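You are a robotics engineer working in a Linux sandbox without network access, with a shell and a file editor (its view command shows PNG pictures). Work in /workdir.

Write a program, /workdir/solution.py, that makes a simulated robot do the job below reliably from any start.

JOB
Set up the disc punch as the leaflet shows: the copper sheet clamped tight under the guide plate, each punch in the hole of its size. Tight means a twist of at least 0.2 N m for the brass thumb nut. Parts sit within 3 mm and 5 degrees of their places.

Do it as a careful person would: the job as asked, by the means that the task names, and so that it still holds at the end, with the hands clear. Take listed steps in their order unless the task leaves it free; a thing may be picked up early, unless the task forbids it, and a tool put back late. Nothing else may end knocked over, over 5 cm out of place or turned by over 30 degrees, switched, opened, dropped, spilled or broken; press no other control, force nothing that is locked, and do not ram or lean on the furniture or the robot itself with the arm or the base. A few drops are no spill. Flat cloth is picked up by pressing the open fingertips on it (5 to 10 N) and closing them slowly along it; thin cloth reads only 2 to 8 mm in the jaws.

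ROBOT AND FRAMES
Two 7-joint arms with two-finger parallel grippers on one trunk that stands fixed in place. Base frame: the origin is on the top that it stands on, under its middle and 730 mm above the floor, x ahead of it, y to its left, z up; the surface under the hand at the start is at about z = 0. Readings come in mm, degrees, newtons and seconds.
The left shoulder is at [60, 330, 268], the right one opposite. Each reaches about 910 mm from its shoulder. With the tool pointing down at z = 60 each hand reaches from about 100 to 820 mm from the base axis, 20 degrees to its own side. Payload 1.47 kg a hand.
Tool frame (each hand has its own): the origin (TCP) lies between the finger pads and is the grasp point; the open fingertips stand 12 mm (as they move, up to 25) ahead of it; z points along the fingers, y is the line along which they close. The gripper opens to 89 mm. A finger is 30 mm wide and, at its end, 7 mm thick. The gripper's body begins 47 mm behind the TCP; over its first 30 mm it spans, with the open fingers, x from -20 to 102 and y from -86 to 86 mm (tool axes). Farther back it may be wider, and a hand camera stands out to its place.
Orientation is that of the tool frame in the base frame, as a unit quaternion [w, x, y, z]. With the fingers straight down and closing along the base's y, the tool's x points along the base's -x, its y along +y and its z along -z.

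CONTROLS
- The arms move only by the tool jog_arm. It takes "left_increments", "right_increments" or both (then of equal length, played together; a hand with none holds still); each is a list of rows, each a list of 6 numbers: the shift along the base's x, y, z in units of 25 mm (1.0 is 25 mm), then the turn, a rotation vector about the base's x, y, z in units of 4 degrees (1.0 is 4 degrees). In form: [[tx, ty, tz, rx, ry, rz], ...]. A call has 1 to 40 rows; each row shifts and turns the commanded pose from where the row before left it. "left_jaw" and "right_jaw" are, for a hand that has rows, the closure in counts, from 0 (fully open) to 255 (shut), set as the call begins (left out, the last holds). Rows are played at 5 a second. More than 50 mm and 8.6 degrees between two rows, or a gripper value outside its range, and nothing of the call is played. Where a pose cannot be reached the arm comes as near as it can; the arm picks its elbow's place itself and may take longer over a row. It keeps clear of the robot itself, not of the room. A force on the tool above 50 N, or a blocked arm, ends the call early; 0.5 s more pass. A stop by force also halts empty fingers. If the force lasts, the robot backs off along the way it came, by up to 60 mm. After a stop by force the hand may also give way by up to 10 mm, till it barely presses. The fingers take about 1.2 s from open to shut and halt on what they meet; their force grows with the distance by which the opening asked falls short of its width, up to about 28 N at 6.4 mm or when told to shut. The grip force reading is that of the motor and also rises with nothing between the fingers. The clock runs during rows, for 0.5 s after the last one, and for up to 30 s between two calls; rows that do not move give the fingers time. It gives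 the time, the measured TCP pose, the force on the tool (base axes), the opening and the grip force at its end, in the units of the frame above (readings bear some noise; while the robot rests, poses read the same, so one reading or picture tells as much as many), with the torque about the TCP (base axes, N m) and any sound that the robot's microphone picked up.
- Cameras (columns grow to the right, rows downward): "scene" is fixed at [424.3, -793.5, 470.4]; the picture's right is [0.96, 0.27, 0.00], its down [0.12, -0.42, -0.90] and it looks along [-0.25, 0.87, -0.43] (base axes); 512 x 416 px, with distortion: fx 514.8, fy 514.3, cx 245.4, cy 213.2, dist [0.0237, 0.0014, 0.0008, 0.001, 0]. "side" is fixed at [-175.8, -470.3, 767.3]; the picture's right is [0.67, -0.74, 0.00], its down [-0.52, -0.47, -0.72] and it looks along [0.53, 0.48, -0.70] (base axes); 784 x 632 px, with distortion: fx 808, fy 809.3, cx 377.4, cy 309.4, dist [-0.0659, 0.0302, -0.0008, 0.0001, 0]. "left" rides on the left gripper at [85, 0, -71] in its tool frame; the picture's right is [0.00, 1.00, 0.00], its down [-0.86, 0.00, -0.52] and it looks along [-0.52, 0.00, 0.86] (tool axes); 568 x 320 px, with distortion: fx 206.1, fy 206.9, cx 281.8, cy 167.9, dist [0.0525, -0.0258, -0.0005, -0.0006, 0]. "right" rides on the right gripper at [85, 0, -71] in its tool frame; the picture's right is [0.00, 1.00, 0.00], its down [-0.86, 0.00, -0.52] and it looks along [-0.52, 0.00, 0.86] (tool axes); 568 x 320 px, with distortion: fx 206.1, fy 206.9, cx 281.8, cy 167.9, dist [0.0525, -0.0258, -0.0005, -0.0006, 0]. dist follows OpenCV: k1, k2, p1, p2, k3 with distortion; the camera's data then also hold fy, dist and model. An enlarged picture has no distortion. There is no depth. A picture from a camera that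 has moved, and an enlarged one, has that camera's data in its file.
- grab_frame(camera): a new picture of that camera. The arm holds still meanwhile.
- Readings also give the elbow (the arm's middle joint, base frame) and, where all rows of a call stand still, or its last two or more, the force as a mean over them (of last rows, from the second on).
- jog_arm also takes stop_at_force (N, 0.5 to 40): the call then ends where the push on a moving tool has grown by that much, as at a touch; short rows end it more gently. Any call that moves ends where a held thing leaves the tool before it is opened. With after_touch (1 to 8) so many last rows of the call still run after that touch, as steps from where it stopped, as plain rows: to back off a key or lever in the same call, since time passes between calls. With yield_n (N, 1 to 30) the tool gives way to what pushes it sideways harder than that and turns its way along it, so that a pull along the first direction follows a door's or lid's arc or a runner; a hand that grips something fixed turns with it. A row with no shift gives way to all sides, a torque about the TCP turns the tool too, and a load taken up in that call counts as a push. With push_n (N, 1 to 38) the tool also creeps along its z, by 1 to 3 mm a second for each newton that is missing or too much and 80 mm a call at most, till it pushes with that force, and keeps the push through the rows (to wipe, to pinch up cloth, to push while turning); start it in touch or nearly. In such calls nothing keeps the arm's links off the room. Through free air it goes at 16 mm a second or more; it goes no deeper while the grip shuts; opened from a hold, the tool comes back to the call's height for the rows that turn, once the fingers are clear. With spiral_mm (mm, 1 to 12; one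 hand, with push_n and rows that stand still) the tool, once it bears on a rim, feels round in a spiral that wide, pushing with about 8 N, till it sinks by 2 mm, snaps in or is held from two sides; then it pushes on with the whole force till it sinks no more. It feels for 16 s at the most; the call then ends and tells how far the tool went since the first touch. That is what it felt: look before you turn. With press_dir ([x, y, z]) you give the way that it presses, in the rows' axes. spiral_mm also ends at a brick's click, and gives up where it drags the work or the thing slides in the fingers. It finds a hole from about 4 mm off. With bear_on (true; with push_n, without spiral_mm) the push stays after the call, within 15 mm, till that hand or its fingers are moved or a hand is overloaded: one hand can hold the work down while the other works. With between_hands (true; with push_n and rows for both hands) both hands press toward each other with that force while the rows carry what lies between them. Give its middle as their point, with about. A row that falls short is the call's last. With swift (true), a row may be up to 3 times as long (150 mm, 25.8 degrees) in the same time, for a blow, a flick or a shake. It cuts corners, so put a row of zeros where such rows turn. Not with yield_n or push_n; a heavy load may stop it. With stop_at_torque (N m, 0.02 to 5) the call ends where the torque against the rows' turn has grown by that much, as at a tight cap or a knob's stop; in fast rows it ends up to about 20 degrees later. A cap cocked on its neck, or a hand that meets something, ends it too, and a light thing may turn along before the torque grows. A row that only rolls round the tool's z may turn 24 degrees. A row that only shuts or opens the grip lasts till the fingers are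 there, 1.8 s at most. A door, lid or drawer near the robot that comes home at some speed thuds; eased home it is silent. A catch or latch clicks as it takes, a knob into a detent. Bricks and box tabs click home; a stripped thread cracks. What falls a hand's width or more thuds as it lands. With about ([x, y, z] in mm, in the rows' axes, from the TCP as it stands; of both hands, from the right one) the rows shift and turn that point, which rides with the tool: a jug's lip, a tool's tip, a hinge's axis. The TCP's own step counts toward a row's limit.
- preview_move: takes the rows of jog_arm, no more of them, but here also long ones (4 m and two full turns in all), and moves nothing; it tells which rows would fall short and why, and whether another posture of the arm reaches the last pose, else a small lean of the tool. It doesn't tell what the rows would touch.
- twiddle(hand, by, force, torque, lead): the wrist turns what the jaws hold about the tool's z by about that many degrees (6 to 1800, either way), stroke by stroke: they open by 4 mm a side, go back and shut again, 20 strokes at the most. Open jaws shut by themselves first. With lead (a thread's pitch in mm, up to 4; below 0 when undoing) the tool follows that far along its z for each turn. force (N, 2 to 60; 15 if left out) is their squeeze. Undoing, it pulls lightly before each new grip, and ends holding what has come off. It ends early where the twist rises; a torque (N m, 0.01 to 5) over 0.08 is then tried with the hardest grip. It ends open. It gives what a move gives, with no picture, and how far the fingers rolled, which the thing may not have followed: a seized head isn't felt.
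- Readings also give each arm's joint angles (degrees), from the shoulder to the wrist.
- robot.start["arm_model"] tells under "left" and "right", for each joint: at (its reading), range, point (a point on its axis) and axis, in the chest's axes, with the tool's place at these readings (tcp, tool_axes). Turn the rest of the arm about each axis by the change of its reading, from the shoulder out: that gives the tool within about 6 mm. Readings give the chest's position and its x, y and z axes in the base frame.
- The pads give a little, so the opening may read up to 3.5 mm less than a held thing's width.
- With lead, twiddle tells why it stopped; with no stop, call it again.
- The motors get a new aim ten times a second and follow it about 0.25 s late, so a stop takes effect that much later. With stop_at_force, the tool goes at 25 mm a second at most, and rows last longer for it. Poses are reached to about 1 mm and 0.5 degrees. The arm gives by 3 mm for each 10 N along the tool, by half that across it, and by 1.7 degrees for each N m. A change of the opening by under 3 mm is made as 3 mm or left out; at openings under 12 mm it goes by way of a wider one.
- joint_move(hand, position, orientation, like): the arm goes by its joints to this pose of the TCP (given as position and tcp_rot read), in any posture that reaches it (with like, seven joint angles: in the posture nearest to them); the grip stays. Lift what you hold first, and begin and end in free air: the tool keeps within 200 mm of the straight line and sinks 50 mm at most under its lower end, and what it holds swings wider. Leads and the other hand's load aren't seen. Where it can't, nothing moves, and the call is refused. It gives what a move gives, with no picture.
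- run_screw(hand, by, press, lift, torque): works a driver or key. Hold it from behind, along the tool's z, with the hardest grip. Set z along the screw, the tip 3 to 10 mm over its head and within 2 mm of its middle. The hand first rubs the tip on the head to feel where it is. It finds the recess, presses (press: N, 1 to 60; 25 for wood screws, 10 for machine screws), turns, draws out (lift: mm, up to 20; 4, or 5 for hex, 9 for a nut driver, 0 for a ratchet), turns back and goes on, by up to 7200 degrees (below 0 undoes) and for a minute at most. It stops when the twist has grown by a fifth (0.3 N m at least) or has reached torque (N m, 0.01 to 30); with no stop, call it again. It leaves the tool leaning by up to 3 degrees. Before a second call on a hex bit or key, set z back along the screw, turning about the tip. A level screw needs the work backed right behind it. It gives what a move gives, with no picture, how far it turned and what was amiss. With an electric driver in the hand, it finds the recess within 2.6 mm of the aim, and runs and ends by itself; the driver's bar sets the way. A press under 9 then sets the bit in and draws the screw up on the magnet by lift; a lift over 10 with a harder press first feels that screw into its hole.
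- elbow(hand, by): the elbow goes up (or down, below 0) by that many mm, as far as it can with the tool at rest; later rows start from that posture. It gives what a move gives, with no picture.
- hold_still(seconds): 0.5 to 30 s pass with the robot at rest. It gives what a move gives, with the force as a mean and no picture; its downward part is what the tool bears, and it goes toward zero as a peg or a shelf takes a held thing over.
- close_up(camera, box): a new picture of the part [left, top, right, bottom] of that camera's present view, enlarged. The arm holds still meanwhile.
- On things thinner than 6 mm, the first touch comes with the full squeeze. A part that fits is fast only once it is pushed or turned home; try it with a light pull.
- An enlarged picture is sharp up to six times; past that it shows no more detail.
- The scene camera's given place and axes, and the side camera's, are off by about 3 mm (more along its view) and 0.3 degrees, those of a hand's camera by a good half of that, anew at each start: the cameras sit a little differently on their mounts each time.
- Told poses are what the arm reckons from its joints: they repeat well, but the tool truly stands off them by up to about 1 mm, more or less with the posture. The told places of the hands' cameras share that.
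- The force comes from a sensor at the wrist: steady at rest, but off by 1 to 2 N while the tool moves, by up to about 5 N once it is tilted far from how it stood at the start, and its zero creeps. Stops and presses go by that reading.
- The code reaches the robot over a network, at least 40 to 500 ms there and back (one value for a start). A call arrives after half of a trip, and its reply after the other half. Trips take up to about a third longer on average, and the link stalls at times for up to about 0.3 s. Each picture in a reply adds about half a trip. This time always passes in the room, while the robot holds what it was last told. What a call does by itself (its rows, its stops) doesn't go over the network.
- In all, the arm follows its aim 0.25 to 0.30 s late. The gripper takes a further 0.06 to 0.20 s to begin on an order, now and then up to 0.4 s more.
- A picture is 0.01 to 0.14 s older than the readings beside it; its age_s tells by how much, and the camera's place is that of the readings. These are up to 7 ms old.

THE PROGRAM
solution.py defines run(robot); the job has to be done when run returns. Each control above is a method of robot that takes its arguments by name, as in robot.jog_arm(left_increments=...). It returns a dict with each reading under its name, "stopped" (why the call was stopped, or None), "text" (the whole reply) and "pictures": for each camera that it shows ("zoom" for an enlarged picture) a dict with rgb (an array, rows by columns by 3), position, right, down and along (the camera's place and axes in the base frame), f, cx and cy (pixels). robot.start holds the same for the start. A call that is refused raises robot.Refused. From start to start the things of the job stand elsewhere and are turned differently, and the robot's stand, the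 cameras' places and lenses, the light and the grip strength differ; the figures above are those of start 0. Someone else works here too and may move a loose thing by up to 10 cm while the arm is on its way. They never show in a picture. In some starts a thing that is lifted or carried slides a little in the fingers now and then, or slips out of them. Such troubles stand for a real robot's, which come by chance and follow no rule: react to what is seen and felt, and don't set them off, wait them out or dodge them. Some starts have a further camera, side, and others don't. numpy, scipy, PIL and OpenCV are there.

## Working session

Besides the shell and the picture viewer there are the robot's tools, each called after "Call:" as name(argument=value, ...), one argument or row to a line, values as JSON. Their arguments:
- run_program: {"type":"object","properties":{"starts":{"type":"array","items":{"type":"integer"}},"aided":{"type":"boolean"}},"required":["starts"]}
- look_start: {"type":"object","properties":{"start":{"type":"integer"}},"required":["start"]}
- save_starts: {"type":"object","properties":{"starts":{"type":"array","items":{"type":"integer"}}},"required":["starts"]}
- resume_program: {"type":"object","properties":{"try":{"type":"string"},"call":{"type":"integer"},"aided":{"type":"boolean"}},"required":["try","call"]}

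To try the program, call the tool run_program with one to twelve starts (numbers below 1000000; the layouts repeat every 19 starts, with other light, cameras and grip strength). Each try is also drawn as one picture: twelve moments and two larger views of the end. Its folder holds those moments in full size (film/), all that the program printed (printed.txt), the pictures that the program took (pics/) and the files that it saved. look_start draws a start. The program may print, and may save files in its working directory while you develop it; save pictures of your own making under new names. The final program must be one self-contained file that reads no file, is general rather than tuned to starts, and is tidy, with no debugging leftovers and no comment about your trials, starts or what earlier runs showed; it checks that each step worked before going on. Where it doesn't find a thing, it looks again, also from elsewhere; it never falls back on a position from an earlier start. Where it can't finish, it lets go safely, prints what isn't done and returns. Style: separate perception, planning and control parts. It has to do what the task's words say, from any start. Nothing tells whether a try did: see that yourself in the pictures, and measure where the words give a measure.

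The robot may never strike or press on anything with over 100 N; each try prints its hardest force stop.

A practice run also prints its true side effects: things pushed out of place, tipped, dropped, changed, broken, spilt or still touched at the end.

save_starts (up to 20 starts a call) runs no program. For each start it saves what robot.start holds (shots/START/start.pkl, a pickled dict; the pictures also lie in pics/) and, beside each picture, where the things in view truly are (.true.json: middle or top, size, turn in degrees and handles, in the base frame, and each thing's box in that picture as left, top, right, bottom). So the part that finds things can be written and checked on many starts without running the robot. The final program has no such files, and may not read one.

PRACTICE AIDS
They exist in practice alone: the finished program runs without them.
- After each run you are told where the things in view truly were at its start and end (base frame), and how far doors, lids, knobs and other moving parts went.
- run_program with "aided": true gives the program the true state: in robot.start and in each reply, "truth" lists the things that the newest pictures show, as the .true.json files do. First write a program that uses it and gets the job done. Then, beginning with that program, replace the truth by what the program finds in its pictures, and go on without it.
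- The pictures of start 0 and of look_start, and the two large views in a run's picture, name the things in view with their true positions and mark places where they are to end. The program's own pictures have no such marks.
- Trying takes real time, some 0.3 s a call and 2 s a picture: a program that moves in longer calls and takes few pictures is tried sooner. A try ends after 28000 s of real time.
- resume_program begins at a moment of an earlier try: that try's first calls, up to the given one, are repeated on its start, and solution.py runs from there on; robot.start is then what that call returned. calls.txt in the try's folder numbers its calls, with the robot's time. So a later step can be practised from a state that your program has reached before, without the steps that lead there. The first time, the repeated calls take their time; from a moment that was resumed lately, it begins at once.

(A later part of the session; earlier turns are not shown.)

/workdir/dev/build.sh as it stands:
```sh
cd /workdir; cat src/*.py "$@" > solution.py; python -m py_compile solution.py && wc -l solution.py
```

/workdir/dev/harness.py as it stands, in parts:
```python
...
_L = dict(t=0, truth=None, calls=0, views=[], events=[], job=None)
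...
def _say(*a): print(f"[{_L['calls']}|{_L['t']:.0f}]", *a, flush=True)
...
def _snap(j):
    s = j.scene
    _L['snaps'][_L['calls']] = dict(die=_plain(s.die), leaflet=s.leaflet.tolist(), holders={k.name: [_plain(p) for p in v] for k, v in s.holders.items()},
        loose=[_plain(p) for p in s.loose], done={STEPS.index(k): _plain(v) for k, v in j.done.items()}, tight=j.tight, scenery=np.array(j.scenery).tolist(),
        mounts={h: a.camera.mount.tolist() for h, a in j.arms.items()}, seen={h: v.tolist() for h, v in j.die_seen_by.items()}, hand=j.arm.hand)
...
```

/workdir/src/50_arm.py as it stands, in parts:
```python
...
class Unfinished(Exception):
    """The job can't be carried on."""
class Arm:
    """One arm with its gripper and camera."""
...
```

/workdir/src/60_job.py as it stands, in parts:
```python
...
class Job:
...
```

Call:
run_program(
  starts=[38,39,40,41,42,43,44,45,46,47],
)

```text
start 38: the program ran to its end; ended at 1866 s after 764 calls; force stops 0; side effects: none; picture: runs/037_start38/film.png
truly, at the start (base frame, mm): copper sheet middle [225.0, 176.0, 17.0], turned -111.0 degrees; guide plate middle [318.0, 140.0, 21.0], turned -111.0 degrees; ten millimetre punch middle [283.0, -295.0, 35.0], turned -102.0 degrees; twelve millimetre punch middle [267.0, -365.0, 35.0], turned -102.0 degrees; fourteen millimetre punch middle [275.0, -330.0, 35.0], turned -102.0 degrees; sixteen millimetre punch middle [199.0, -30.0, 30.0], turned -5.0 degrees; nineteen millimetre punch middle [227.0, -77.0, 30.0], turned -67.0 degrees; twenty-two millimetre punch middle [349.0, 20.0, 30.0], turned -137.0 degrees; twenty-five millimetre punch middle [402.0, -153.0, 30.0], turned 17.0 degrees; brass thumb nut middle [244.0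, 17.0, 9.0], turned 138.0 degrees; brass thumb nut middle [402.0, 156.0, 9.0], turned -3.0 degrees; punch leaflet middle [532.0, -98.0, 133.0], turned -90.0 degrees; punch stand middle [302.0, -318.0, 10.0], turned -102.0 degrees; plate rest middle [271.0, 158.0, 8.0], turned -111.0 degrees; blue t-shirt middle [288.0, -598.0, 27.0], its own corners (two of the hem, then the upper outer ends) [[337.0, -543.0, 39.0], [338.0, -694.0, 6.0], [192.0, -613.0, 5.0], [320.0, -524.0, 31.0]], the middle of its top edge [333.0, -532.0, 6.0], 25% lying open
truly, at the end (base frame, mm): copper sheet middle [319.0, -98.0, 27.0], turned -90.0 degrees; guide plate middle [318.0, -98.0, 33.0], turned -90.0 degrees; ten millimetre punch middle [302.0, -57.0, 57.0], turned 24.0 degrees; twelve millimetre punch middle [302.0, -83.0, 57.0], turned -138.0 degrees; fourteen millimetre punch middle [302.0, -110.0, 57.0], turned -12.0 degrees; sixteen millimetre punch middle [302.0, -138.0, 57.0], turned -131.0 degrees; nineteen millimetre punch middle [330.0, -60.0, 57.0], turned -78.0 degrees; twenty-two millimetre punch middle [330.0, -95.0, 57.0], turned -135.0 degrees; twenty-five millimetre punch middle [330.0, -134.0, 57.0], turned 34.0 degrees; brass thumb nut middle [318.0, -32.0, 47.0], turned 138.0 degrees; brass thumb nut middle [318.0, -164.0, 47.0], turned -88.0 degrees; blue t-shirt middle [288.0, -598.0, 27.0], its own corners (two of the hem, then the upper outer ends) [[337.0, -543.0, 39.0], [338.0, -694.0, 6.0], [192.0, -613.0, 5.0], [320.0, -524.0, 31.0]], the middle of its top edge [333.0, -532.0, 6.0], 25% lying open; pendant bar middle [343.0, 638.0, 53.0], turned -90.0 degrees; pendant bar middle [343.0, 686.0, 53.0], turned -90.0 degrees; shirt tray middle [190.0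, -606.0, 20.0], turned -90.0 degrees; gold end ball middle [190.0, 492.0, 7.0], turned -90.0 degrees
Setback: the 16 mm punch left the fingers.
Setback: the 16 mm punch is no longer where it was.
Setback: the 16 mm punch left the fingers.
The disc punch is set up.

start 39: the program ran to its end; ended at 1381 s after 561 calls; force stops 0; side effects: none; picture: runs/037_start39/film.png
truly, at the start (base frame, mm): copper sheet middle [279.0, 186.0, 17.0], turned -88.0 degrees; guide plate middle [379.0, 189.0, 21.0], turned -88.0 degrees; ten millimetre punch middle [334.0, -222.0, 35.0], turned -82.0 degrees; twelve millimetre punch middle [344.0, -294.0, 35.0], turned -82.0 degrees; fourteen millimetre punch middle [339.0, -258.0, 35.0], turned -82.0 degrees; sixteen millimetre punch middle [195.0, -148.0, 30.0], turned 14.0 degrees; nineteen millimetre punch middle [190.0, -101.0, 30.0], turned -153.0 degrees; twenty-two millimetre punch middle [253.0, -241.0, 30.0], turned -147.0 degrees; twenty-five millimetre punch middle [211.0, -55.0, 30.0], turned 80.0 degrees; brass thumb nut middle [226.0, 41.0, 9.0], turned 95.0 degrees; brass thumb nut middle [397.0, -117.0, 9.0], turned 32.0 degrees; punch leaflet middle [532.0, -48.0, 133.0], turned -90.0 degrees; punch stand middle [360.0, -237.0, 10.0], turned -82.0 degrees; blue t-shirt middle [288.0, -548.0, 27.0], its own corners (two of the hem, then the upper outer ends) [[337.0, -493.0, 39.0], [338.0, -644.0, 6.0], [192.0, -563.0, 5.0], [320.0, -474.0, 31.0]], the middle of its top edge [333.0, -482.0, 6.0], 25% lying open; plate rest middle [329.0, 188.0, 8.0], turned -88.0 degrees; shirt tray middle [190.0, -556.0, 20.0], turned -90.0 degrees
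truly, at the end (base frame, mm): copper sheet middle [319.0, -49.0, 27.0], turned -90.0 degrees; guide plate middle [318.0, -48.0, 33.0], turned -90.0 degrees; ten millimetre punch middle [302.0, -8.0, 57.0], turned 31.0 degrees; twelve millimetre punch middle [302.0, -33.0, 57.0], turned 75.0 degrees; fourteen millimetre punch middle [302.0, -60.0, 57.0], turned 158.0 degrees; sixteen millimetre punch middle [302.0, -89.0, 57.0], turned -25.0 degrees; nineteen millimetre punch middle [330.0, -10.0, 57.0], turned -154.0 degrees; twenty-two millimetre punch middle [329.0, -45.0, 57.0], turned -82.0 degrees; twenty-five millimetre punch middle [329.0, -84.0, 57.0], turned 93.0 degrees; brass thumb nut middle [318.0, 18.0, 47.0], turned 68.0 degrees; brass thumb nut middle [318.0, -114.0, 47.0], turned 103.0 degrees; blue t-shirt middle [288.0, -548.0, 27.0], its own corners (two of the hem, then the upper outer ends) [[337.0, -493.0, 39.0], [338.0, -644.0, 6.0], [192.0, -563.0, 5.0], [320.0, -474.0, 31.0]], the middle of its top edge [333.0, -482.0, 6.0], 25% lying open; shirt tray middle [190.0, -556.0, 20.0], turned -90.0 degrees; gold end ball middle [190.0, 542.0, 7.0], turned -90.0 degrees; pendant bar middle [343.0, 688.0, 53.0], turned -90.0 degrees; gold end ball middle [194.0, 484.0, 7.0], turned -90.0 degrees
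Setback: the thumb nut is no longer where it was.
The disc punch is set up.

start 40: the program ran to its end; ended at 1617 s after 597 calls; force stops 0; side effects: none; picture: runs/037_start40/film.png
truly, at the start (base frame, mm): copper sheet middle [275.0, 139.0, 17.0], turned -101.0 degrees; guide plate middle [373.0, 120.0, 21.0], turned -101.0 degrees; ten millimetre punch middle [230.0, -246.0, 35.0], turned -88.0 degrees; twelve millimetre punch middle [232.0, -318.0, 35.0], turned -88.0 degrees; fourteen millimetre punch middle [231.0, -282.0, 35.0], turned -88.0 degrees; sixteen millimetre punch middle [391.0, -69.0, 30.0], turned -53.0 degrees; nineteen millimetre punch middle [104.0, -183.0, 30.0], turned 70.0 degrees; twenty-two millimetre punch middle [202.0, -60.0, 30.0], turned -33.0 degrees; twenty-five millimetre punch middle [387.0, -118.0, 30.0], turned 84.0 degrees; brass thumb nut middle [395.0, -261.0, 9.0], turned -96.0 degrees; brass thumb nut middle [71.0, 73.0, 9.0], turned 17.0 degrees; punch leaflet middle [532.0, -48.0, 133.0], turned -90.0 degrees; blue t-shirt middle [288.0, -548.0, 27.0], its own corners (two of the hem, then the upper outer ends) [[337.0, -493.0, 39.0], [338.0, -644.0, 6.0], [192.0, -563.0, 5.0], [320.0, -474.0, 31.0]], the middle of its top edge [333.0, -482.0, 6.0], 25% lying open; punch stand middle [254.0, -263.0, 10.0], turned -88.0 degrees; plate rest middle [324.0, 130.0, 8.0], turned -101.0 degrees; shirt tray middle [190.0, -556.0, 20.0], turned -90.0 degrees
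truly, at the end (base frame, mm): copper sheet middle [318.0, -49.0, 27.0], turned -90.0 degrees; guide plate middle [318.0, -48.0, 33.0], turned -90.0 degrees; ten millimetre punch middle [302.0, -8.0, 57.0], turned -144.0 degrees; twelve millimetre punch middle [302.0, -34.0, 57.0], turned 44.0 degrees; fourteen millimetre punch middle [301.0, -60.0, 57.0], turned -41.0 degrees; sixteen millimetre punch middle [301.0, -89.0, 57.0], turned -44.0 degrees; nineteen millimetre punch middle [329.0, -11.0, 57.0], turned 87.0 degrees; twenty-two millimetre punch middle [329.0, -46.0, 57.0], turned -50.0 degrees; twenty-five millimetre punch middle [329.0, -85.0, 57.0], turned 124.0 degrees; brass thumb nut middle [318.0, -114.0, 47.0], turned -52.0 degrees; brass thumb nut middle [318.0, 18.0, 47.0], turned -30.0 degrees; blue t-shirt middle [288.0, -548.0, 27.0], its own corners (two of the hem, then the upper outer ends) [[337.0, -493.0, 39.0], [338.0, -644.0, 6.0], [192.0, -563.0, 5.0], [320.0, -474.0, 31.0]], the middle of its top edge [333.0, -482.0, 6.0], 25% lying open; shirt tray middle [190.0, -556.0, 20.0], turned -90.0 degrees; purple t-shirt middle [97.0, -565.0, 24.0], its own corners (two of the hem, then the upper outer ends) [[52.0, -543.0, 5.0], [84.0, -547.0, 6.0], [35.0, -534.0, 7.0], [127.0, -619.0, 5.0]], the middle of its top edge [104.0, -496.0, 6.0], 28% lying open; cream round bead middle [267.0, 414.0, 9.0], turned -90.0 degrees; pendant leaflet middle [531.0, 547.0, 133.0], turned -90.0 degrees
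Setback: the thumb nut left the fingers.
The disc punch is set up.

start 41: the program ran to its end; ended at 3403 s after 829 calls; force stops 0; side effects: none; picture: runs/037_start41/film.png
truly, at the start (base frame, mm): copper sheet middle [241.0, 154.0, 17.0], turned -81.0 degrees; guide plate middle [340.0, 169.0, 21.0], turned -81.0 degrees; ten millimetre punch middle [306.0, -236.0, 35.0], turned -90.0 degrees; twelve millimetre punch middle [305.0, -308.0, 35.0], turned -90.0 degrees; fourteen millimetre punch middle [305.0, -272.0, 35.0], turned -90.0 degrees; sixteen millimetre punch middle [491.0, -50.0, 30.0], turned -68.0 degrees; nineteen millimetre punch middle [461.0, -317.0, 30.0], turned 74.0 degrees; twenty-two millimetre punch middle [219.0, -71.0, 30.0], turned 69.0 degrees; twenty-five millimetre punch middle [340.0, -70.0, 30.0], turned -126.0 degrees; brass thumb nut middle [193.0, -285.0, 9.0], turned 133.0 degrees; brass thumb nut middle [343.0, 37.0, 9.0], turned -120.0 degrees; punch stand middle [329.0, -254.0, 10.0], turned -90.0 degrees; plate rest middle [291.0, 162.0, 8.0], turned -81.0 degrees; punch leaflet middle [622.0, -133.0, 133.0], turned -89.0 degrees; blue t-shirt middle [388.0, -548.0, 27.0], its own corners (two of the hem, then the upper outer ends) [[437.0, -493.0, 39.0], [438.0, -644.0, 6.0], [292.0, -563.0, 5.0], [420.0, -474.0, 31.0]], the middle of its top edge [433.0, -482.0, 6.0], 25% lying open; green round bead middle [363.0, 352.0, 8.0], turned -90.0 degrees
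truly, at the end (base frame, mm): copper sheet middle [418.0, -48.0, 27.0], turned -90.0 degrees; guide plate middle [418.0, -48.0, 33.0], turned -90.0 degrees; ten millimetre punch middle [402.0, -8.0, 57.0], turned -178.0 degrees; twelve millimetre punch middle [402.0, -33.0, 57.0], turned -170.0 degrees; fourteen millimetre punch middle [402.0, -60.0, 57.0], turned 151.0 degrees; sixteen millimetre punch middle [402.0, -89.0, 57.0], turned -56.0 degrees; nineteen millimetre punch middle [430.0, -10.0, 57.0], turned 177.0 degrees; twenty-two millimetre punch middle [430.0, -45.0, 57.0], turned 100.0 degrees; twenty-five millimetre punch middle [429.0, -84.0, 57.0], turned -79.0 degrees; brass thumb nut middle [418.0, -114.0, 47.0], turned 5.0 degrees; brass thumb nut middle [418.0, 18.0, 47.0], turned 156.0 degrees; purple t-shirt middle [197.0, -565.0, 24.0], its own corners (two of the hem, then the upper outer ends) [[152.0, -543.0, 5.0], [184.0, -547.0, 6.0], [135.0, -534.0, 7.0], [227.0, -619.0, 5.0]], the middle of its top edge [204.0, -496.0, 6.0], 28% lying open; shirt tray middle [290.0, -556.0, 20.0], turned -90.0 degrees; gold end ball middle [290.0, 542.0, 7.0], turned -90.0 degrees; blue t-shirt middle [388.0, -548.0, 27.0], its own corners (two of the hem, then the upper outer ends) [[437.0, -493.0, 39.0], [438.0, -644.0, 6.0], [292.0, -563.0, 5.0], [420.0, -474.0, 31.0]], the middle of its top edge [433.0, -482.0, 6.0], 25% lying open; gold end ball middle [294.0, 484.0, 7.0], turned -90.0 degrees
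Setback: a nut doesn't get tight.
Setback: a nut doesn't get tight.
Setback: the 10 mm punch left the fingers.
The disc punch is set up.

start 42: the program ran to its end; ended at 1869 s after 719 calls; force stops 0; side effects: none; picture: runs/037_start42/film.png
truly, at the start (base frame, mm): copper sheet middle [184.0, 202.0, 17.0], turned -122.0 degrees; guide plate middle [269.0, 150.0, 21.0], turned -122.0 degrees; ten millimetre punch middle [297.0, -272.0, 35.0], turned -80.0 degrees; twelve millimetre punch middle [310.0, -342.0, 35.0], turned -80.0 degrees; fourteen millimetre punch middle [303.0, -307.0, 35.0], turned -80.0 degrees; sixteen millimetre punch middle [173.0, 54.0, 30.0], turned -75.0 degrees; nineteen millimetre punch middle [400.0, -65.0, 30.0], turned -77.0 degrees; twenty-two millimetre punch middle [104.0, -28.0, 30.0], turned -32.0 degrees; twenty-five millimetre punch middle [197.0, -126.0, 30.0], turned 25.0 degrees; brass thumb nut middle [134.0, -108.0, 9.0], turned -103.0 degrees; brass thumb nut middle [377.0, 81.0, 9.0], turned -116.0 degrees; punch stand middle [324.0, -285.0, 10.0], turned -80.0 degrees; punch leaflet middle [531.0, -32.0, 133.0], turned -91.0 degrees; blue t-shirt middle [288.0, -548.0, 27.0], its own corners (two of the hem, then the upper outer ends) [[336.0, -493.0, 39.0], [338.0, -644.0, 6.0], [192.0, -563.0, 5.0], [319.0, -474.0, 31.0]], the middle of its top edge [333.0, -482.0, 6.0], 25% lying open; plate rest middle [227.0, 176.0, 8.0], turned -122.0 degrees; shirt tray middle [190.0, -556.0, 20.0], turned -90.0 degrees
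truly, at the end (base frame, mm): copper sheet middle [318.0, -48.0, 27.0], turned 90.0 degrees; guide plate middle [318.0, -49.0, 33.0], turned -90.0 degrees; ten millimetre punch middle [297.0, -272.0, 35.0], turned -80.0 degrees; twelve millimetre punch middle [310.0, -342.0, 35.0], turned -80.0 degrees; fourteen millimetre punch middle [303.0, -307.0, 35.0], turned -80.0 degrees; sixteen millimetre punch middle [173.0, 54.0, 30.0], turned -75.0 degrees; nineteen millimetre punch middle [400.0, -65.0, 30.0], turned -77.0 degrees; twenty-two millimetre punch middle [-67.0, -66.0, 11.0], turned 10.0 degrees; twenty-five millimetre punch middle [329.0, -85.0, 57.0], turned 45.0 degrees; brass thumb nut middle [318.0, -114.0, 47.0], turned -54.0 degrees; brass thumb nut middle [318.0, 18.0, 47.0], turned -144.0 degrees; blue t-shirt middle [288.0, -548.0, 27.0], its own corners (two of the hem, then the upper outer ends) [[336.0, -493.0, 39.0], [338.0, -644.0, 6.0], [192.0, -563.0, 5.0], [319.0, -474.0, 31.0]], the middle of its top edge [333.0, -482.0, 6.0], 25% lying open; shirt tray middle [190.0, -556.0, 20.0], turned -90.0 degrees; gold end ball middle [190.0, 542.0, 7.0], turned -90.0 degrees; pendant bar middle [343.0, 688.0, 53.0], turned -90.0 degrees; gold end ball middle [194.0, 484.0, 7.0], turned -90.0 degrees
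Setback: the 22 mm punch left the fingers.
Stopped, since the 22 mm punch can't be found. Not done: put on the 22 mm punch, put on the 19 mm punch, put on the 16 mm punch, put on the 14 mm punch, put on the 12 mm punch, put on the 10 mm punch.

start 43: the program ran to its end; ended at 1784 s after 697 calls; force stops 0; side effects: none; picture: runs/037_start43/film.png
truly, at the start (base frame, mm): copper sheet middle [304.0, 188.0, 17.0], turned -66.0 degrees; guide plate middle [396.0, 228.0, 21.0], turned -66.0 degrees; ten millimetre punch middle [354.0, -245.0, 35.0], turned -90.0 degrees; twelve millimetre punch middle [354.0, -317.0, 35.0], turned -90.0 degrees; fourteen millimetre punch middle [354.0, -281.0, 35.0], turned -90.0 degrees; sixteen millimetre punch middle [445.0, -188.0, 30.0], turned 110.0 degrees; nineteen millimetre punch middle [268.0, -110.0, 30.0], turned 3.0 degrees; twenty-two millimetre punch middle [343.0, -70.0, 30.0], turned 108.0 degrees; twenty-five millimetre punch middle [227.0, -175.0, 30.0], turned 171.0 degrees; brass thumb nut middle [243.0, -242.0, 9.0], turned -173.0 degrees; brass thumb nut middle [330.0, -21.0, 9.0], turned 75.0 degrees; punch leaflet middle [580.0, -134.0, 133.0], turned -86.0 degrees; blue t-shirt middle [388.0, -548.0, 27.0], its own corners (two of the hem, then the upper outer ends) [[437.0, -493.0, 39.0], [438.0, -644.0, 6.0], [292.0, -563.0, 5.0], [420.0, -474.0, 31.0]], the middle of its top edge [433.0, -482.0, 6.0], 25% lying open; punch stand middle [378.0, -263.0, 10.0], turned -90.0 degrees; plate rest middle [350.0, 208.0, 8.0], turned -66.0 degrees; shirt tray middle [290.0, -556.0, 20.0], turned -90.0 degrees
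truly, at the end (base frame, mm): copper sheet middle [418.0, -48.0, 27.0], turned -90.0 degrees; guide plate middle [418.0, -49.0, 33.0], turned -90.0 degrees; ten millimetre punch middle [402.0, -8.0, 57.0], turned -136.0 degrees; twelve millimetre punch middle [402.0, -33.0, 57.0], turned -166.0 degrees; fourteen millimetre punch middle [402.0, -60.0, 57.0], turned 155.0 degrees; sixteen millimetre punch middle [402.0, -89.0, 57.0], turned 75.0 degrees; nineteen millimetre punch middle [429.0, -11.0, 57.0], turned -14.0 degrees; twenty-two millimetre punch middle [430.0, -45.0, 57.0], turned 171.0 degrees; twenty-five millimetre punch middle [430.0, -84.0, 57.0], turned -156.0 degrees; brass thumb nut middle [418.0, -114.0, 47.0], turned -153.0 degrees; brass thumb nut middle [418.0, 18.0, 47.0], turned 29.0 degrees; purple t-shirt middle [197.0, -565.0, 24.0], its own corners (two of the hem, then the upper outer ends) [[152.0, -543.0, 5.0], [184.0, -547.0, 6.0], [135.0, -534.0, 7.0], [227.0, -619.0, 5.0]], the middle of its top edge [204.0, -496.0, 6.0], 28% lying open; shirt tray middle [290.0, -556.0, 20.0], turned -90.0 degrees; gold end ball middle [290.0, 542.0, 7.0], turned -90.0 degrees; blue t-shirt middle [388.0, -548.0, 27.0], its own corners (two of the hem, then the upper outer ends) [[437.0, -493.0, 39.0], [438.0, -644.0, 6.0], [292.0, -563.0, 5.0], [420.0, -474.0, 31.0]], the middle of its top edge [433.0, -482.0, 6.0], 25% lying open; gold end ball middle [294.0, 484.0, 7.0], turned -90.0 degrees
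Setback: the copper sheet left the fingers.
Setback: the thumb nut left the fingers.
Setback: the thumb nut is no longer where it was.
The disc punch is set up.

start 44: the program ran to its end; ended at 1247 s after 472 calls; force stops 0; side effects: none; picture: runs/037_start44/film.png
truly, at the start (base frame, mm): copper sheet middle [276.0, 66.0, 17.0], turned -77.0 degrees; guide plate middle [374.0, 88.0, 21.0], turned -77.0 degrees; ten millimetre punch middle [297.0, -363.0, 35.0], turned -89.0 degrees; twelve millimetre punch middle [298.0, -435.0, 35.0], turned -89.0 degrees; fourteen millimetre punch middle [297.0, -399.0, 35.0], turned -89.0 degrees; sixteen millimetre punch middle [193.0, -161.0, 30.0], turned 18.0 degrees; nineteen millimetre punch middle [406.0, -345.0, 30.0], turned -22.0 degrees; twenty-two millimetre punch middle [226.0, -350.0, 30.0], turned 146.0 degrees; twenty-five millimetre punch middle [184.0, -460.0, 30.0], turned -118.0 degrees; brass thumb nut middle [225.0, -110.0, 9.0], turned 92.0 degrees; brass thumb nut middle [286.0, -248.0, 9.0], turned -91.0 degrees; purple t-shirt middle [146.0, -665.0, 24.0], its own corners (two of the hem, then the upper outer ends) [[102.0, -643.0, 5.0], [134.0, -647.0, 6.0], [84.0, -634.0, 7.0], [177.0, -719.0, 5.0]], the middle of its top edge [154.0, -596.0, 6.0], 28% lying open; plate rest middle [325.0, 77.0, 8.0], turned -77.0 degrees; shirt tray middle [240.0, -656.0, 20.0], turned -90.0 degrees; punch leaflet middle [572.0, -232.0, 133.0], turned -89.0 degrees; blue t-shirt middle [338.0, -648.0, 27.0], its own corners (two of the hem, then the upper outer ends) [[386.0, -593.0, 39.0], [388.0, -744.0, 6.0], [242.0, -663.0, 5.0], [369.0, -574.0, 31.0]], the middle of its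 top edge [383.0, -582.0, 6.0], 25% lying open
truly, at the end (base frame, mm): copper sheet middle [368.0, -149.0, 27.0], turned -90.0 degrees; guide plate middle [368.0, -148.0, 33.0], turned -90.0 degrees; ten millimetre punch middle [351.0, -108.0, 57.0], turned -164.0 degrees; twelve millimetre punch middle [352.0, -133.0, 57.0], turned -95.0 degrees; fourteen millimetre punch middle [352.0, -160.0, 57.0], turned -27.0 degrees; sixteen millimetre punch middle [352.0, -189.0, 57.0], turned -33.0 degrees; nineteen millimetre punch middle [379.0, -110.0, 57.0], turned 86.0 degrees; twenty-two millimetre punch middle [379.0, -145.0, 57.0], turned -117.0 degrees; twenty-five millimetre punch middle [380.0, -184.0, 57.0], turned 4.0 degrees; brass thumb nut middle [368.0, -82.0, 47.0], turned 33.0 degrees; brass thumb nut middle [368.0, -214.0, 47.0], turned -132.0 degrees; pendant bar middle [393.0, 588.0, 53.0], turned -90.0 degrees; blue t-shirt middle [338.0, -648.0, 27.0], its own corners (two of the hem, then the upper outer ends) [[386.0, -593.0, 39.0], [388.0, -744.0, 6.0], [242.0, -663.0, 5.0], [369.0, -574.0, 31.0]], the middle of its top edge [383.0, -582.0, 6.0], 25% lying open; pendant bar middle [393.0, 636.0, 53.0], turned -90.0 degrees; shirt tray middle [240.0, -656.0, 20.0], turned -90.0 degrees; purple t-shirt middle [146.0, -665.0, 24.0], its own corners (two of the hem, then the upper outer ends) [[102.0, -643.0, 5.0], [134.0, -647.0, 6.0], [84.0, -634.0, 7.0], [177.0, -719.0, 5.0]], the middle of its top edge [154.0, -596.0, 6.0], 28% lying open
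The disc punch is set up.

start 45: the program ran to its end; ended at 1350 s after 475 calls; force stops 0; side effects: none; picture: runs/037_start45/film.png
truly, at the start (base frame, mm): copper sheet middle [305.0, 189.0, 17.0], turned -117.0 degrees; guide plate middle [394.0, 143.0, 21.0], turned -117.0 degrees; ten millimetre punch middle [345.0, -246.0, 35.0], turned -96.0 degrees; twelve millimetre punch middle [337.0, -318.0, 35.0], turned -96.0 degrees; fourteen millimetre punch middle [341.0, -282.0, 35.0], turned -96.0 degrees; sixteen millimetre punch middle [312.0, -89.0, 30.0], turned 1.0 degrees; nineteen millimetre punch middle [466.0, -220.0, 30.0], turned 163.0 degrees; twenty-two millimetre punch middle [230.0, -227.0, 30.0], turned 151.0 degrees; twenty-five millimetre punch middle [252.0, -85.0, 30.0], turned -144.0 degrees; brass thumb nut middle [509.0, 190.0, 9.0], turned -81.0 degrees; brass thumb nut middle [250.0, -38.0, 9.0], turned -84.0 degrees; plate rest middle [350.0, 166.0, 8.0], turned -117.0 degrees; blue t-shirt middle [388.0, -548.0, 27.0], its own corners (two of the hem, then the upper outer ends) [[437.0, -493.0, 39.0], [438.0, -644.0, 6.0], [292.0, -563.0, 5.0], [420.0, -474.0, 31.0]], the middle of its top edge [433.0, -482.0, 6.0], 25% lying open; punch stand middle [367.0, -267.0, 10.0], turned -96.0 degrees; punch leaflet middle [613.0, -97.0, 133.0], turned -92.0 degrees; shirt tray middle [290.0, -556.0, 20.0], turned -90.0 degrees
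truly, at the end (base frame, mm): copper sheet middle [418.0, -49.0, 27.0], turned -90.0 degrees; guide plate middle [418.0, -48.0, 33.0], turned -90.0 degrees; ten millimetre punch middle [401.0, -8.0, 57.0], turned -159.0 degrees; twelve millimetre punch middle [401.0, -33.0, 57.0], turned -159.0 degrees; fourteen millimetre punch middle [402.0, -60.0, 57.0], turned 145.0 degrees; sixteen millimetre punch middle [402.0, -88.0, 57.0], turned -28.0 degrees; nineteen millimetre punch middle [429.0, -10.0, 57.0], turned -137.0 degrees; twenty-two millimetre punch middle [429.0, -45.0, 57.0], turned -150.0 degrees; twenty-five millimetre punch middle [429.0, -84.0, 57.0], turned -122.0 degrees; brass thumb nut middle [418.0, -114.0, 47.0], turned -153.0 degrees; brass thumb nut middle [418.0, 18.0, 47.0], turned -86.0 degrees; purple t-shirt middle [197.0, -565.0, 24.0], its own corners (two of the hem, then the upper outer ends) [[152.0, -543.0, 5.0], [184.0, -547.0, 6.0], [135.0, -534.0, 7.0], [227.0, -619.0, 5.0]], the middle of its top edge [204.0, -496.0, 6.0], 28% lying open; shirt tray middle [290.0, -556.0, 20.0], turned -90.0 degrees; gold end ball middle [290.0, 542.0, 7.0], turned -90.0 degrees; blue t-shirt middle [388.0, -548.0, 27.0], its own corners (two of the hem, then the upper outer ends) [[437.0, -493.0, 39.0], [438.0, -644.0, 6.0], [292.0, -563.0, 5.0], [420.0, -474.0, 31.0]], the middle of its top edge [433.0, -482.0, 6.0], 25% lying open; gold end ball middle [294.0, 484.0, 7.0], turned -90.0 degrees
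The disc punch is set up.

start 46: the program ran to its end; ended at 1720 s after 509 calls; force stops 0; side effects: none; picture: runs/037_start46/film.png
truly, at the start (base frame, mm): copper sheet middle [210.0, 194.0, 17.0], turned -82.0 degrees; guide plate middle [309.0, 208.0, 21.0], turned -82.0 degrees; ten millimetre punch middle [300.0, -232.0, 35.0], turned -98.0 degrees; twelve millimetre punch middle [290.0, -303.0, 35.0], turned -98.0 degrees; fourteen millimetre punch middle [295.0, -268.0, 35.0], turned -98.0 degrees; sixteen millimetre punch middle [186.0, -140.0, 30.0], turned 34.0 degrees; nineteen millimetre punch middle [197.0, -302.0, 30.0], turned 130.0 degrees; twenty-two millimetre punch middle [82.0, -203.0, 30.0], turned -26.0 degrees; twenty-five millimetre punch middle [86.0, -71.0, 30.0], turned 170.0 degrees; brass thumb nut middle [202.0, -39.0, 9.0], turned 171.0 degrees; brass thumb nut middle [201.0, 25.0, 9.0], turned 110.0 degrees; punch leaflet middle [516.0, -64.0, 133.0], turned -86.0 degrees; blue t-shirt middle [288.0, -548.0, 27.0], its own corners (two of the hem, then the upper outer ends) [[337.0, -493.0, 39.0], [338.0, -644.0, 6.0], [192.0, -563.0, 5.0], [320.0, -474.0, 31.0]], the middle of its top edge [333.0, -482.0, 6.0], 25% lying open; plate rest middle [259.0, 201.0, 8.0], turned -82.0 degrees; punch stand middle [322.0, -253.0, 10.0], turned -98.0 degrees; shirt tray middle [190.0, -556.0, 20.0], turned -90.0 degrees
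truly, at the end (base frame, mm): copper sheet middle [318.0, -48.0, 27.0], turned -90.0 degrees; guide plate middle [318.0, -48.0, 33.0], turned -90.0 degrees; ten millimetre punch middle [302.0, -8.0, 57.0], turned 14.0 degrees; twelve millimetre punch middle [302.0, -33.0, 57.0], turned 0.0 degrees; fourteen millimetre punch middle [302.0, -60.0, 57.0], turned 156.0 degrees; sixteen millimetre punch middle [302.0, -89.0, 57.0], turned -9.0 degrees; nineteen millimetre punch middle [330.0, -10.0, 57.0], turned -107.0 degrees; twenty-two millimetre punch middle [329.0, -45.0, 57.0], turned -16.0 degrees; twenty-five millimetre punch middle [330.0, -85.0, 57.0], turned 101.0 degrees; brass thumb nut middle [318.0, -114.0, 47.0], turned 130.0 degrees; brass thumb nut middle [318.0, 18.0, 47.0], turned 95.0 degrees; blue t-shirt middle [288.0, -548.0, 27.0], its own corners (two of the hem, then the upper outer ends) [[337.0, -493.0, 39.0], [338.0, -644.0, 6.0], [192.0, -563.0, 5.0], [320.0, -474.0, 31.0]], the middle of its top edge [333.0, -482.0, 6.0], 25% lying open; shirt tray middle [190.0, -556.0, 20.0], turned -90.0 degrees; purple t-shirt middle [97.0, -565.0, 24.0], its own corners (two of the hem, then the upper outer ends) [[52.0, -543.0, 5.0], [84.0, -547.0, 6.0], [35.0, -534.0, 7.0], [127.0, -619.0, 5.0]], the middle of its top edge [104.0, -496.0, 6.0], 28% lying open; cream round bead middle [267.0, 414.0, 9.0], turned -90.0 degrees; black drum bead middle [200.0, 408.0, 7.0], turned -90.0 degrees
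The disc punch is set up.

start 47: the program ran to its end; ended at 1303 s after 483 calls; force stops 0; side effects: none; picture: runs/037_start47/film.png
truly, at the start (base frame, mm): copper sheet middle [271.0, 152.0, 17.0], turned -67.0 degrees; guide plate middle [363.0, 190.0, 21.0], turned -67.0 degrees; ten millimetre punch middle [428.0, -271.0, 35.0], turned -81.0 degrees; twelve millimetre punch middle [439.0, -343.0, 35.0], turned -81.0 degrees; fourteen millimetre punch middle [433.0, -307.0, 35.0], turned -81.0 degrees; sixteen millimetre punch middle [304.0, -75.0, 30.0], turned -119.0 degrees; nineteen millimetre punch middle [335.0, -145.0, 30.0], turned -43.0 degrees; twenty-two millimetre punch middle [218.0, -127.0, 30.0], turned 14.0 degrees; twenty-five millimetre punch middle [478.0, -149.0, 30.0], turned 160.0 degrees; brass thumb nut middle [282.0, -27.0, 9.0], turned 41.0 degrees; brass thumb nut middle [461.0, 124.0, 9.0], turned 103.0 degrees; punch leaflet middle [632.0, -48.0, 133.0], turned -90.0 degrees; punch stand middle [454.0, -285.0, 10.0], turned -81.0 degrees; plate rest middle [317.0, 171.0, 8.0], turned -67.0 degrees; blue barrel bead middle [425.0, 353.0, 9.0], turned -90.0 degrees; green round bead middle [363.0, 352.0, 8.0], turned -90.0 degrees
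truly, at the end (base frame, mm): copper sheet middle [418.0, -48.0, 27.0], turned -90.0 degrees; guide plate middle [418.0, -48.0, 33.0], turned -90.0 degrees; ten millimetre punch middle [402.0, -8.0, 57.0], turned -135.0 degrees; twelve millimetre punch middle [402.0, -33.0, 57.0], turned -79.0 degrees; fourteen millimetre punch middle [402.0, -60.0, 57.0], turned -39.0 degrees; sixteen millimetre punch middle [401.0, -89.0, 57.0], turned -151.0 degrees; nineteen millimetre punch middle [429.0, -10.0, 57.0], turned -2.0 degrees; twenty-two millimetre punch middle [429.0, -45.0, 57.0], turned 52.0 degrees; twenty-five millimetre punch middle [430.0, -84.0, 57.0], turned -103.0 degrees; brass thumb nut middle [418.0, -114.0, 47.0], turned -51.0 degrees; brass thumb nut middle [418.0, 18.0, 47.0], turned 58.0 degrees; purple t-shirt middle [197.0, -565.0, 24.0], its own corners (two of the hem, then the upper outer ends) [[152.0, -543.0, 5.0], [184.0, -547.0, 6.0], [135.0, -534.0, 7.0], [227.0, -619.0, 5.0]], the middle of its top edge [204.0, -496.0, 6.0], 28% lying open; shirt tray middle [290.0, -556.0, 20.0], turned -90.0 degrees; gold end ball middle [290.0, 542.0, 7.0], turned -90.0 degrees; blue t-shirt middle [388.0, -548.0, 27.0], its own corners (two of the hem, then the upper outer ends) [[437.0, -493.0, 39.0], [438.0, -644.0, 6.0], [292.0, -563.0, 5.0], [420.0, -474.0, 31.0]], the middle of its top edge [433.0, -482.0, 6.0], 25% lying open; gold end ball middle [294.0, 484.0, 7.0], turned -90.0 degrees
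The disc punch is set up.
```

```bash
cd /workdir; ls runs/037_start41; head -5 runs/037_start41/calls.txt | cut -c1-250; grep -n twiddle runs/037_start41/calls.txt | cut -c1-220
```

```text
calls.txt
film
film.png
pics
printed.txt
solution.py
1 8.7 s jog_arm
2 12.0 s jog_arm
3 13.2 s joint_move
4 21.9 s jog_arm
5 24.8 s jog_arm
196:196 418.5 s twiddle
197:197 480.2 s twiddle
198:198 554.5 s twiddle
199:199 620.2 s twiddle
209:209 698.0 s twiddle
210:210 759.4 s twiddle
211:211 802.6 s twiddle
220:220 880.7 s twiddle
231:231 956.7 s twiddle
242:242 984.1 s twiddle
250:250 1068.0 s twiddle
261:261 1148.2 s twiddle
271:271 1243.9 s twiddle
326:326 1418.0 s twiddle
327:327 1492.8 s twiddle
328:328 1584.7 s twiddle
337:337 1679.7 s twiddle
338:338 1729.1 s twiddle
349:349 1812.4 s twiddle
360:360 1866.3 s twiddle
368:368 1938.9 s twiddle
377:377 2007.3 s twiddle
388:388 2102.2 s twiddle
399:399 2179.2 s twiddle
454:454 2330.1 s twiddle
455:455 2396.9 s twiddle
466:466 2470.2 s twiddle
476:476 2547.8 s twiddle
484:484 2625.1 s twiddle
494:494 2667.3 s twiddle
503:503 2750.4 s twiddle
515:515 2828.8 s twiddle
526:526 2878.1 s twiddle
```

View /workdir/runs/037_start42/film.png

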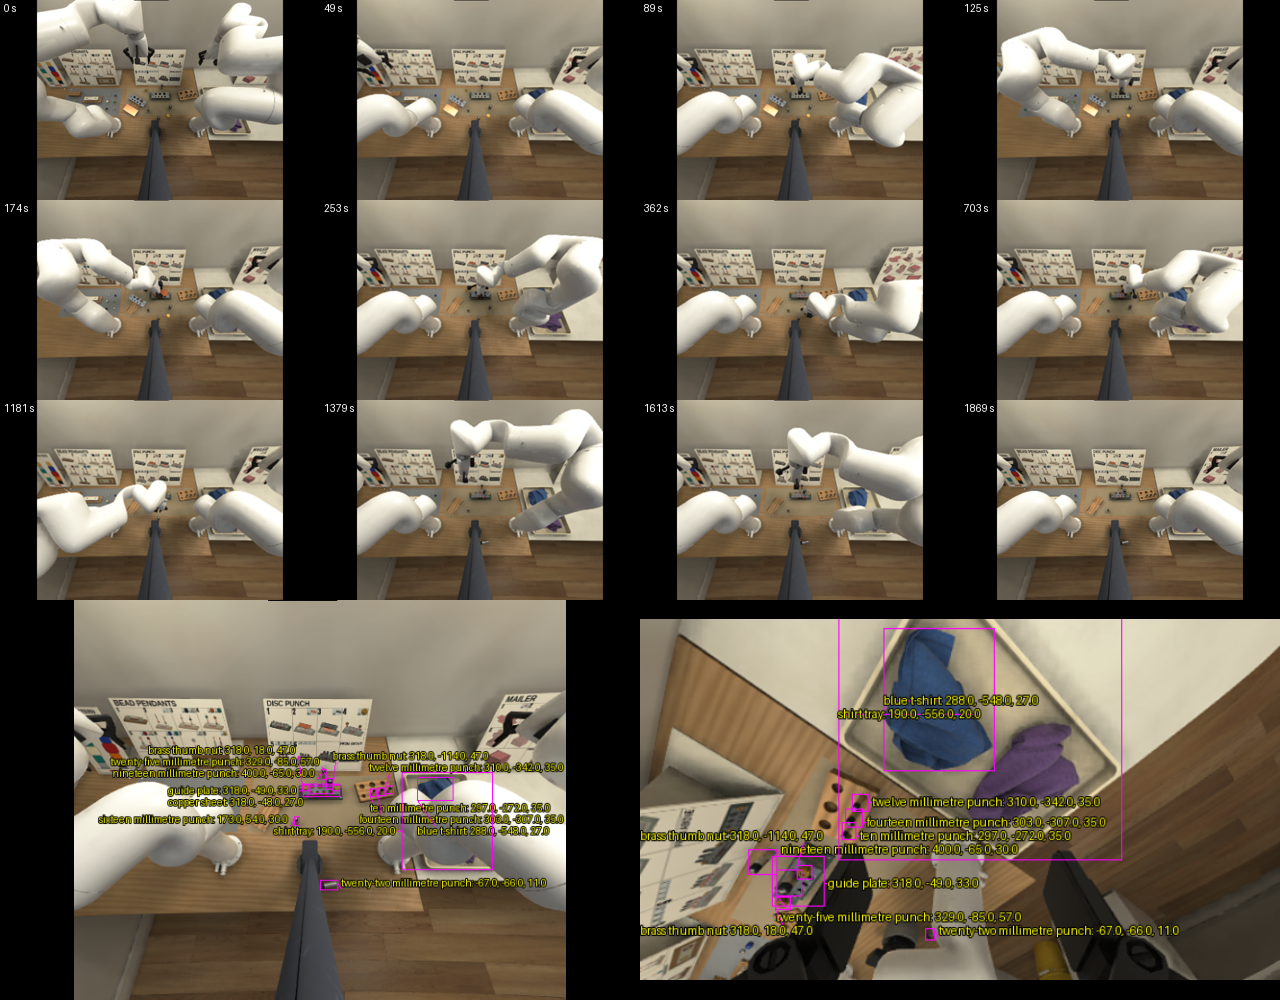

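```bash
cd /workdir && cp solution.py /tmp/solution_v037.py && cp solution.py dev/solution_v037.txt; for s in 38 39 40 42 43 44 45 46 47; do echo -n "$s: "; grep -c twiddle runs/037_start$s/calls.txt; done; cat dev/mkresume.py; cat dev/_resume.py | cut -c1-200 | tail -15
```

```text
38: 10
39: 9
40: 12
42: 12
43: 12
44: 9
45: 10
46: 14
47: 10
"""mkresume.py RUN:CALL... [extra.py...]: builds solution.py that resumes from any of these snapshots (chosen by time)"""
import pickle,sys,os,re
snaps={}
for a in sys.argv[1:]:
    if ':' not in a: continue
    run,call=a.split(':'); S=pickle.load(open(f'/workdir/runs/{run}/log.pkl','rb'))['snaps']
    c=max(k for k in S if k<=int(call)); t=int(re.search(rf'\[{c}\|(\d+)\] INSTALL',open(f'/workdir/runs/{run}/trace.txt').read())[1])
    print(run,'snapshot at call',c,'time',t); snaps[t]=S[c]
open('/workdir/dev/_resume.py','w').write(f"\n_SNAPS={snaps!r}\ndef _gb(j):\n    _restore(j,_SNAPS[min(_SNAPS,key=lambda t:abs(t-j.arm.robot.start['time']))]); j.mishap=j.scene.die.top\nJob.get_bearings=_gb\n")
os.system('sh /workdir/dev/build.sh dev/harness.py dev/_resume.py '+' '.join(a for a in sys.argv[1:] if ':' not in a))

_SNAPS={122: {'die': ('die', [[0.00012102675134520844, 0.9999999926762628, 0.0, 317.4580524236774], [-0.9999999926762628, 0.00012102675134520756, 0.0, -48.71508692922521], [0.0, 0.0, 1.0, 26.0], [0.0,
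def _gb(j):
    _restore(j,_SNAPS[min(_SNAPS,key=lambda t:abs(t-j.arm.robot.start['time']))]); j.mishap=j.scene.die.top
Job.get_bearings=_gb
```

```bash
cd /workdir
cat > dev/only_nuts.py <<'E'

_inst_o = Job.install
def _inst_only(j, step):
    if isinstance(step.shape, Punch): raise Unfinished('test over')
    _inst_o(j, step)
Job.install = _inst_only
_tight0 = Job.tighten
def _tight(j):
    j.arm.robot.hold_still(seconds=0.5); _snap(j); _say('INSTALL tighten'); return _tight0(j)
Job.tighten = _tight
_screw0 = Arm.screw
def _screw(a, **k):
    r = _screw0(a, **k); l = _L['last']; h = a.hand
    _say('   TW', l[h+'_torque'], l[h+'_wrist_force'], l[h+'_gripper_width'], [x for x in l['text'].split('\n') if not x.startswith(('left_','right_','chest','time'))])
    return r
Arm.screw = _screw
E
sh dev/build.sh dev/harness.py dev/only_nuts.py
```

```text
2062 solution.py
```

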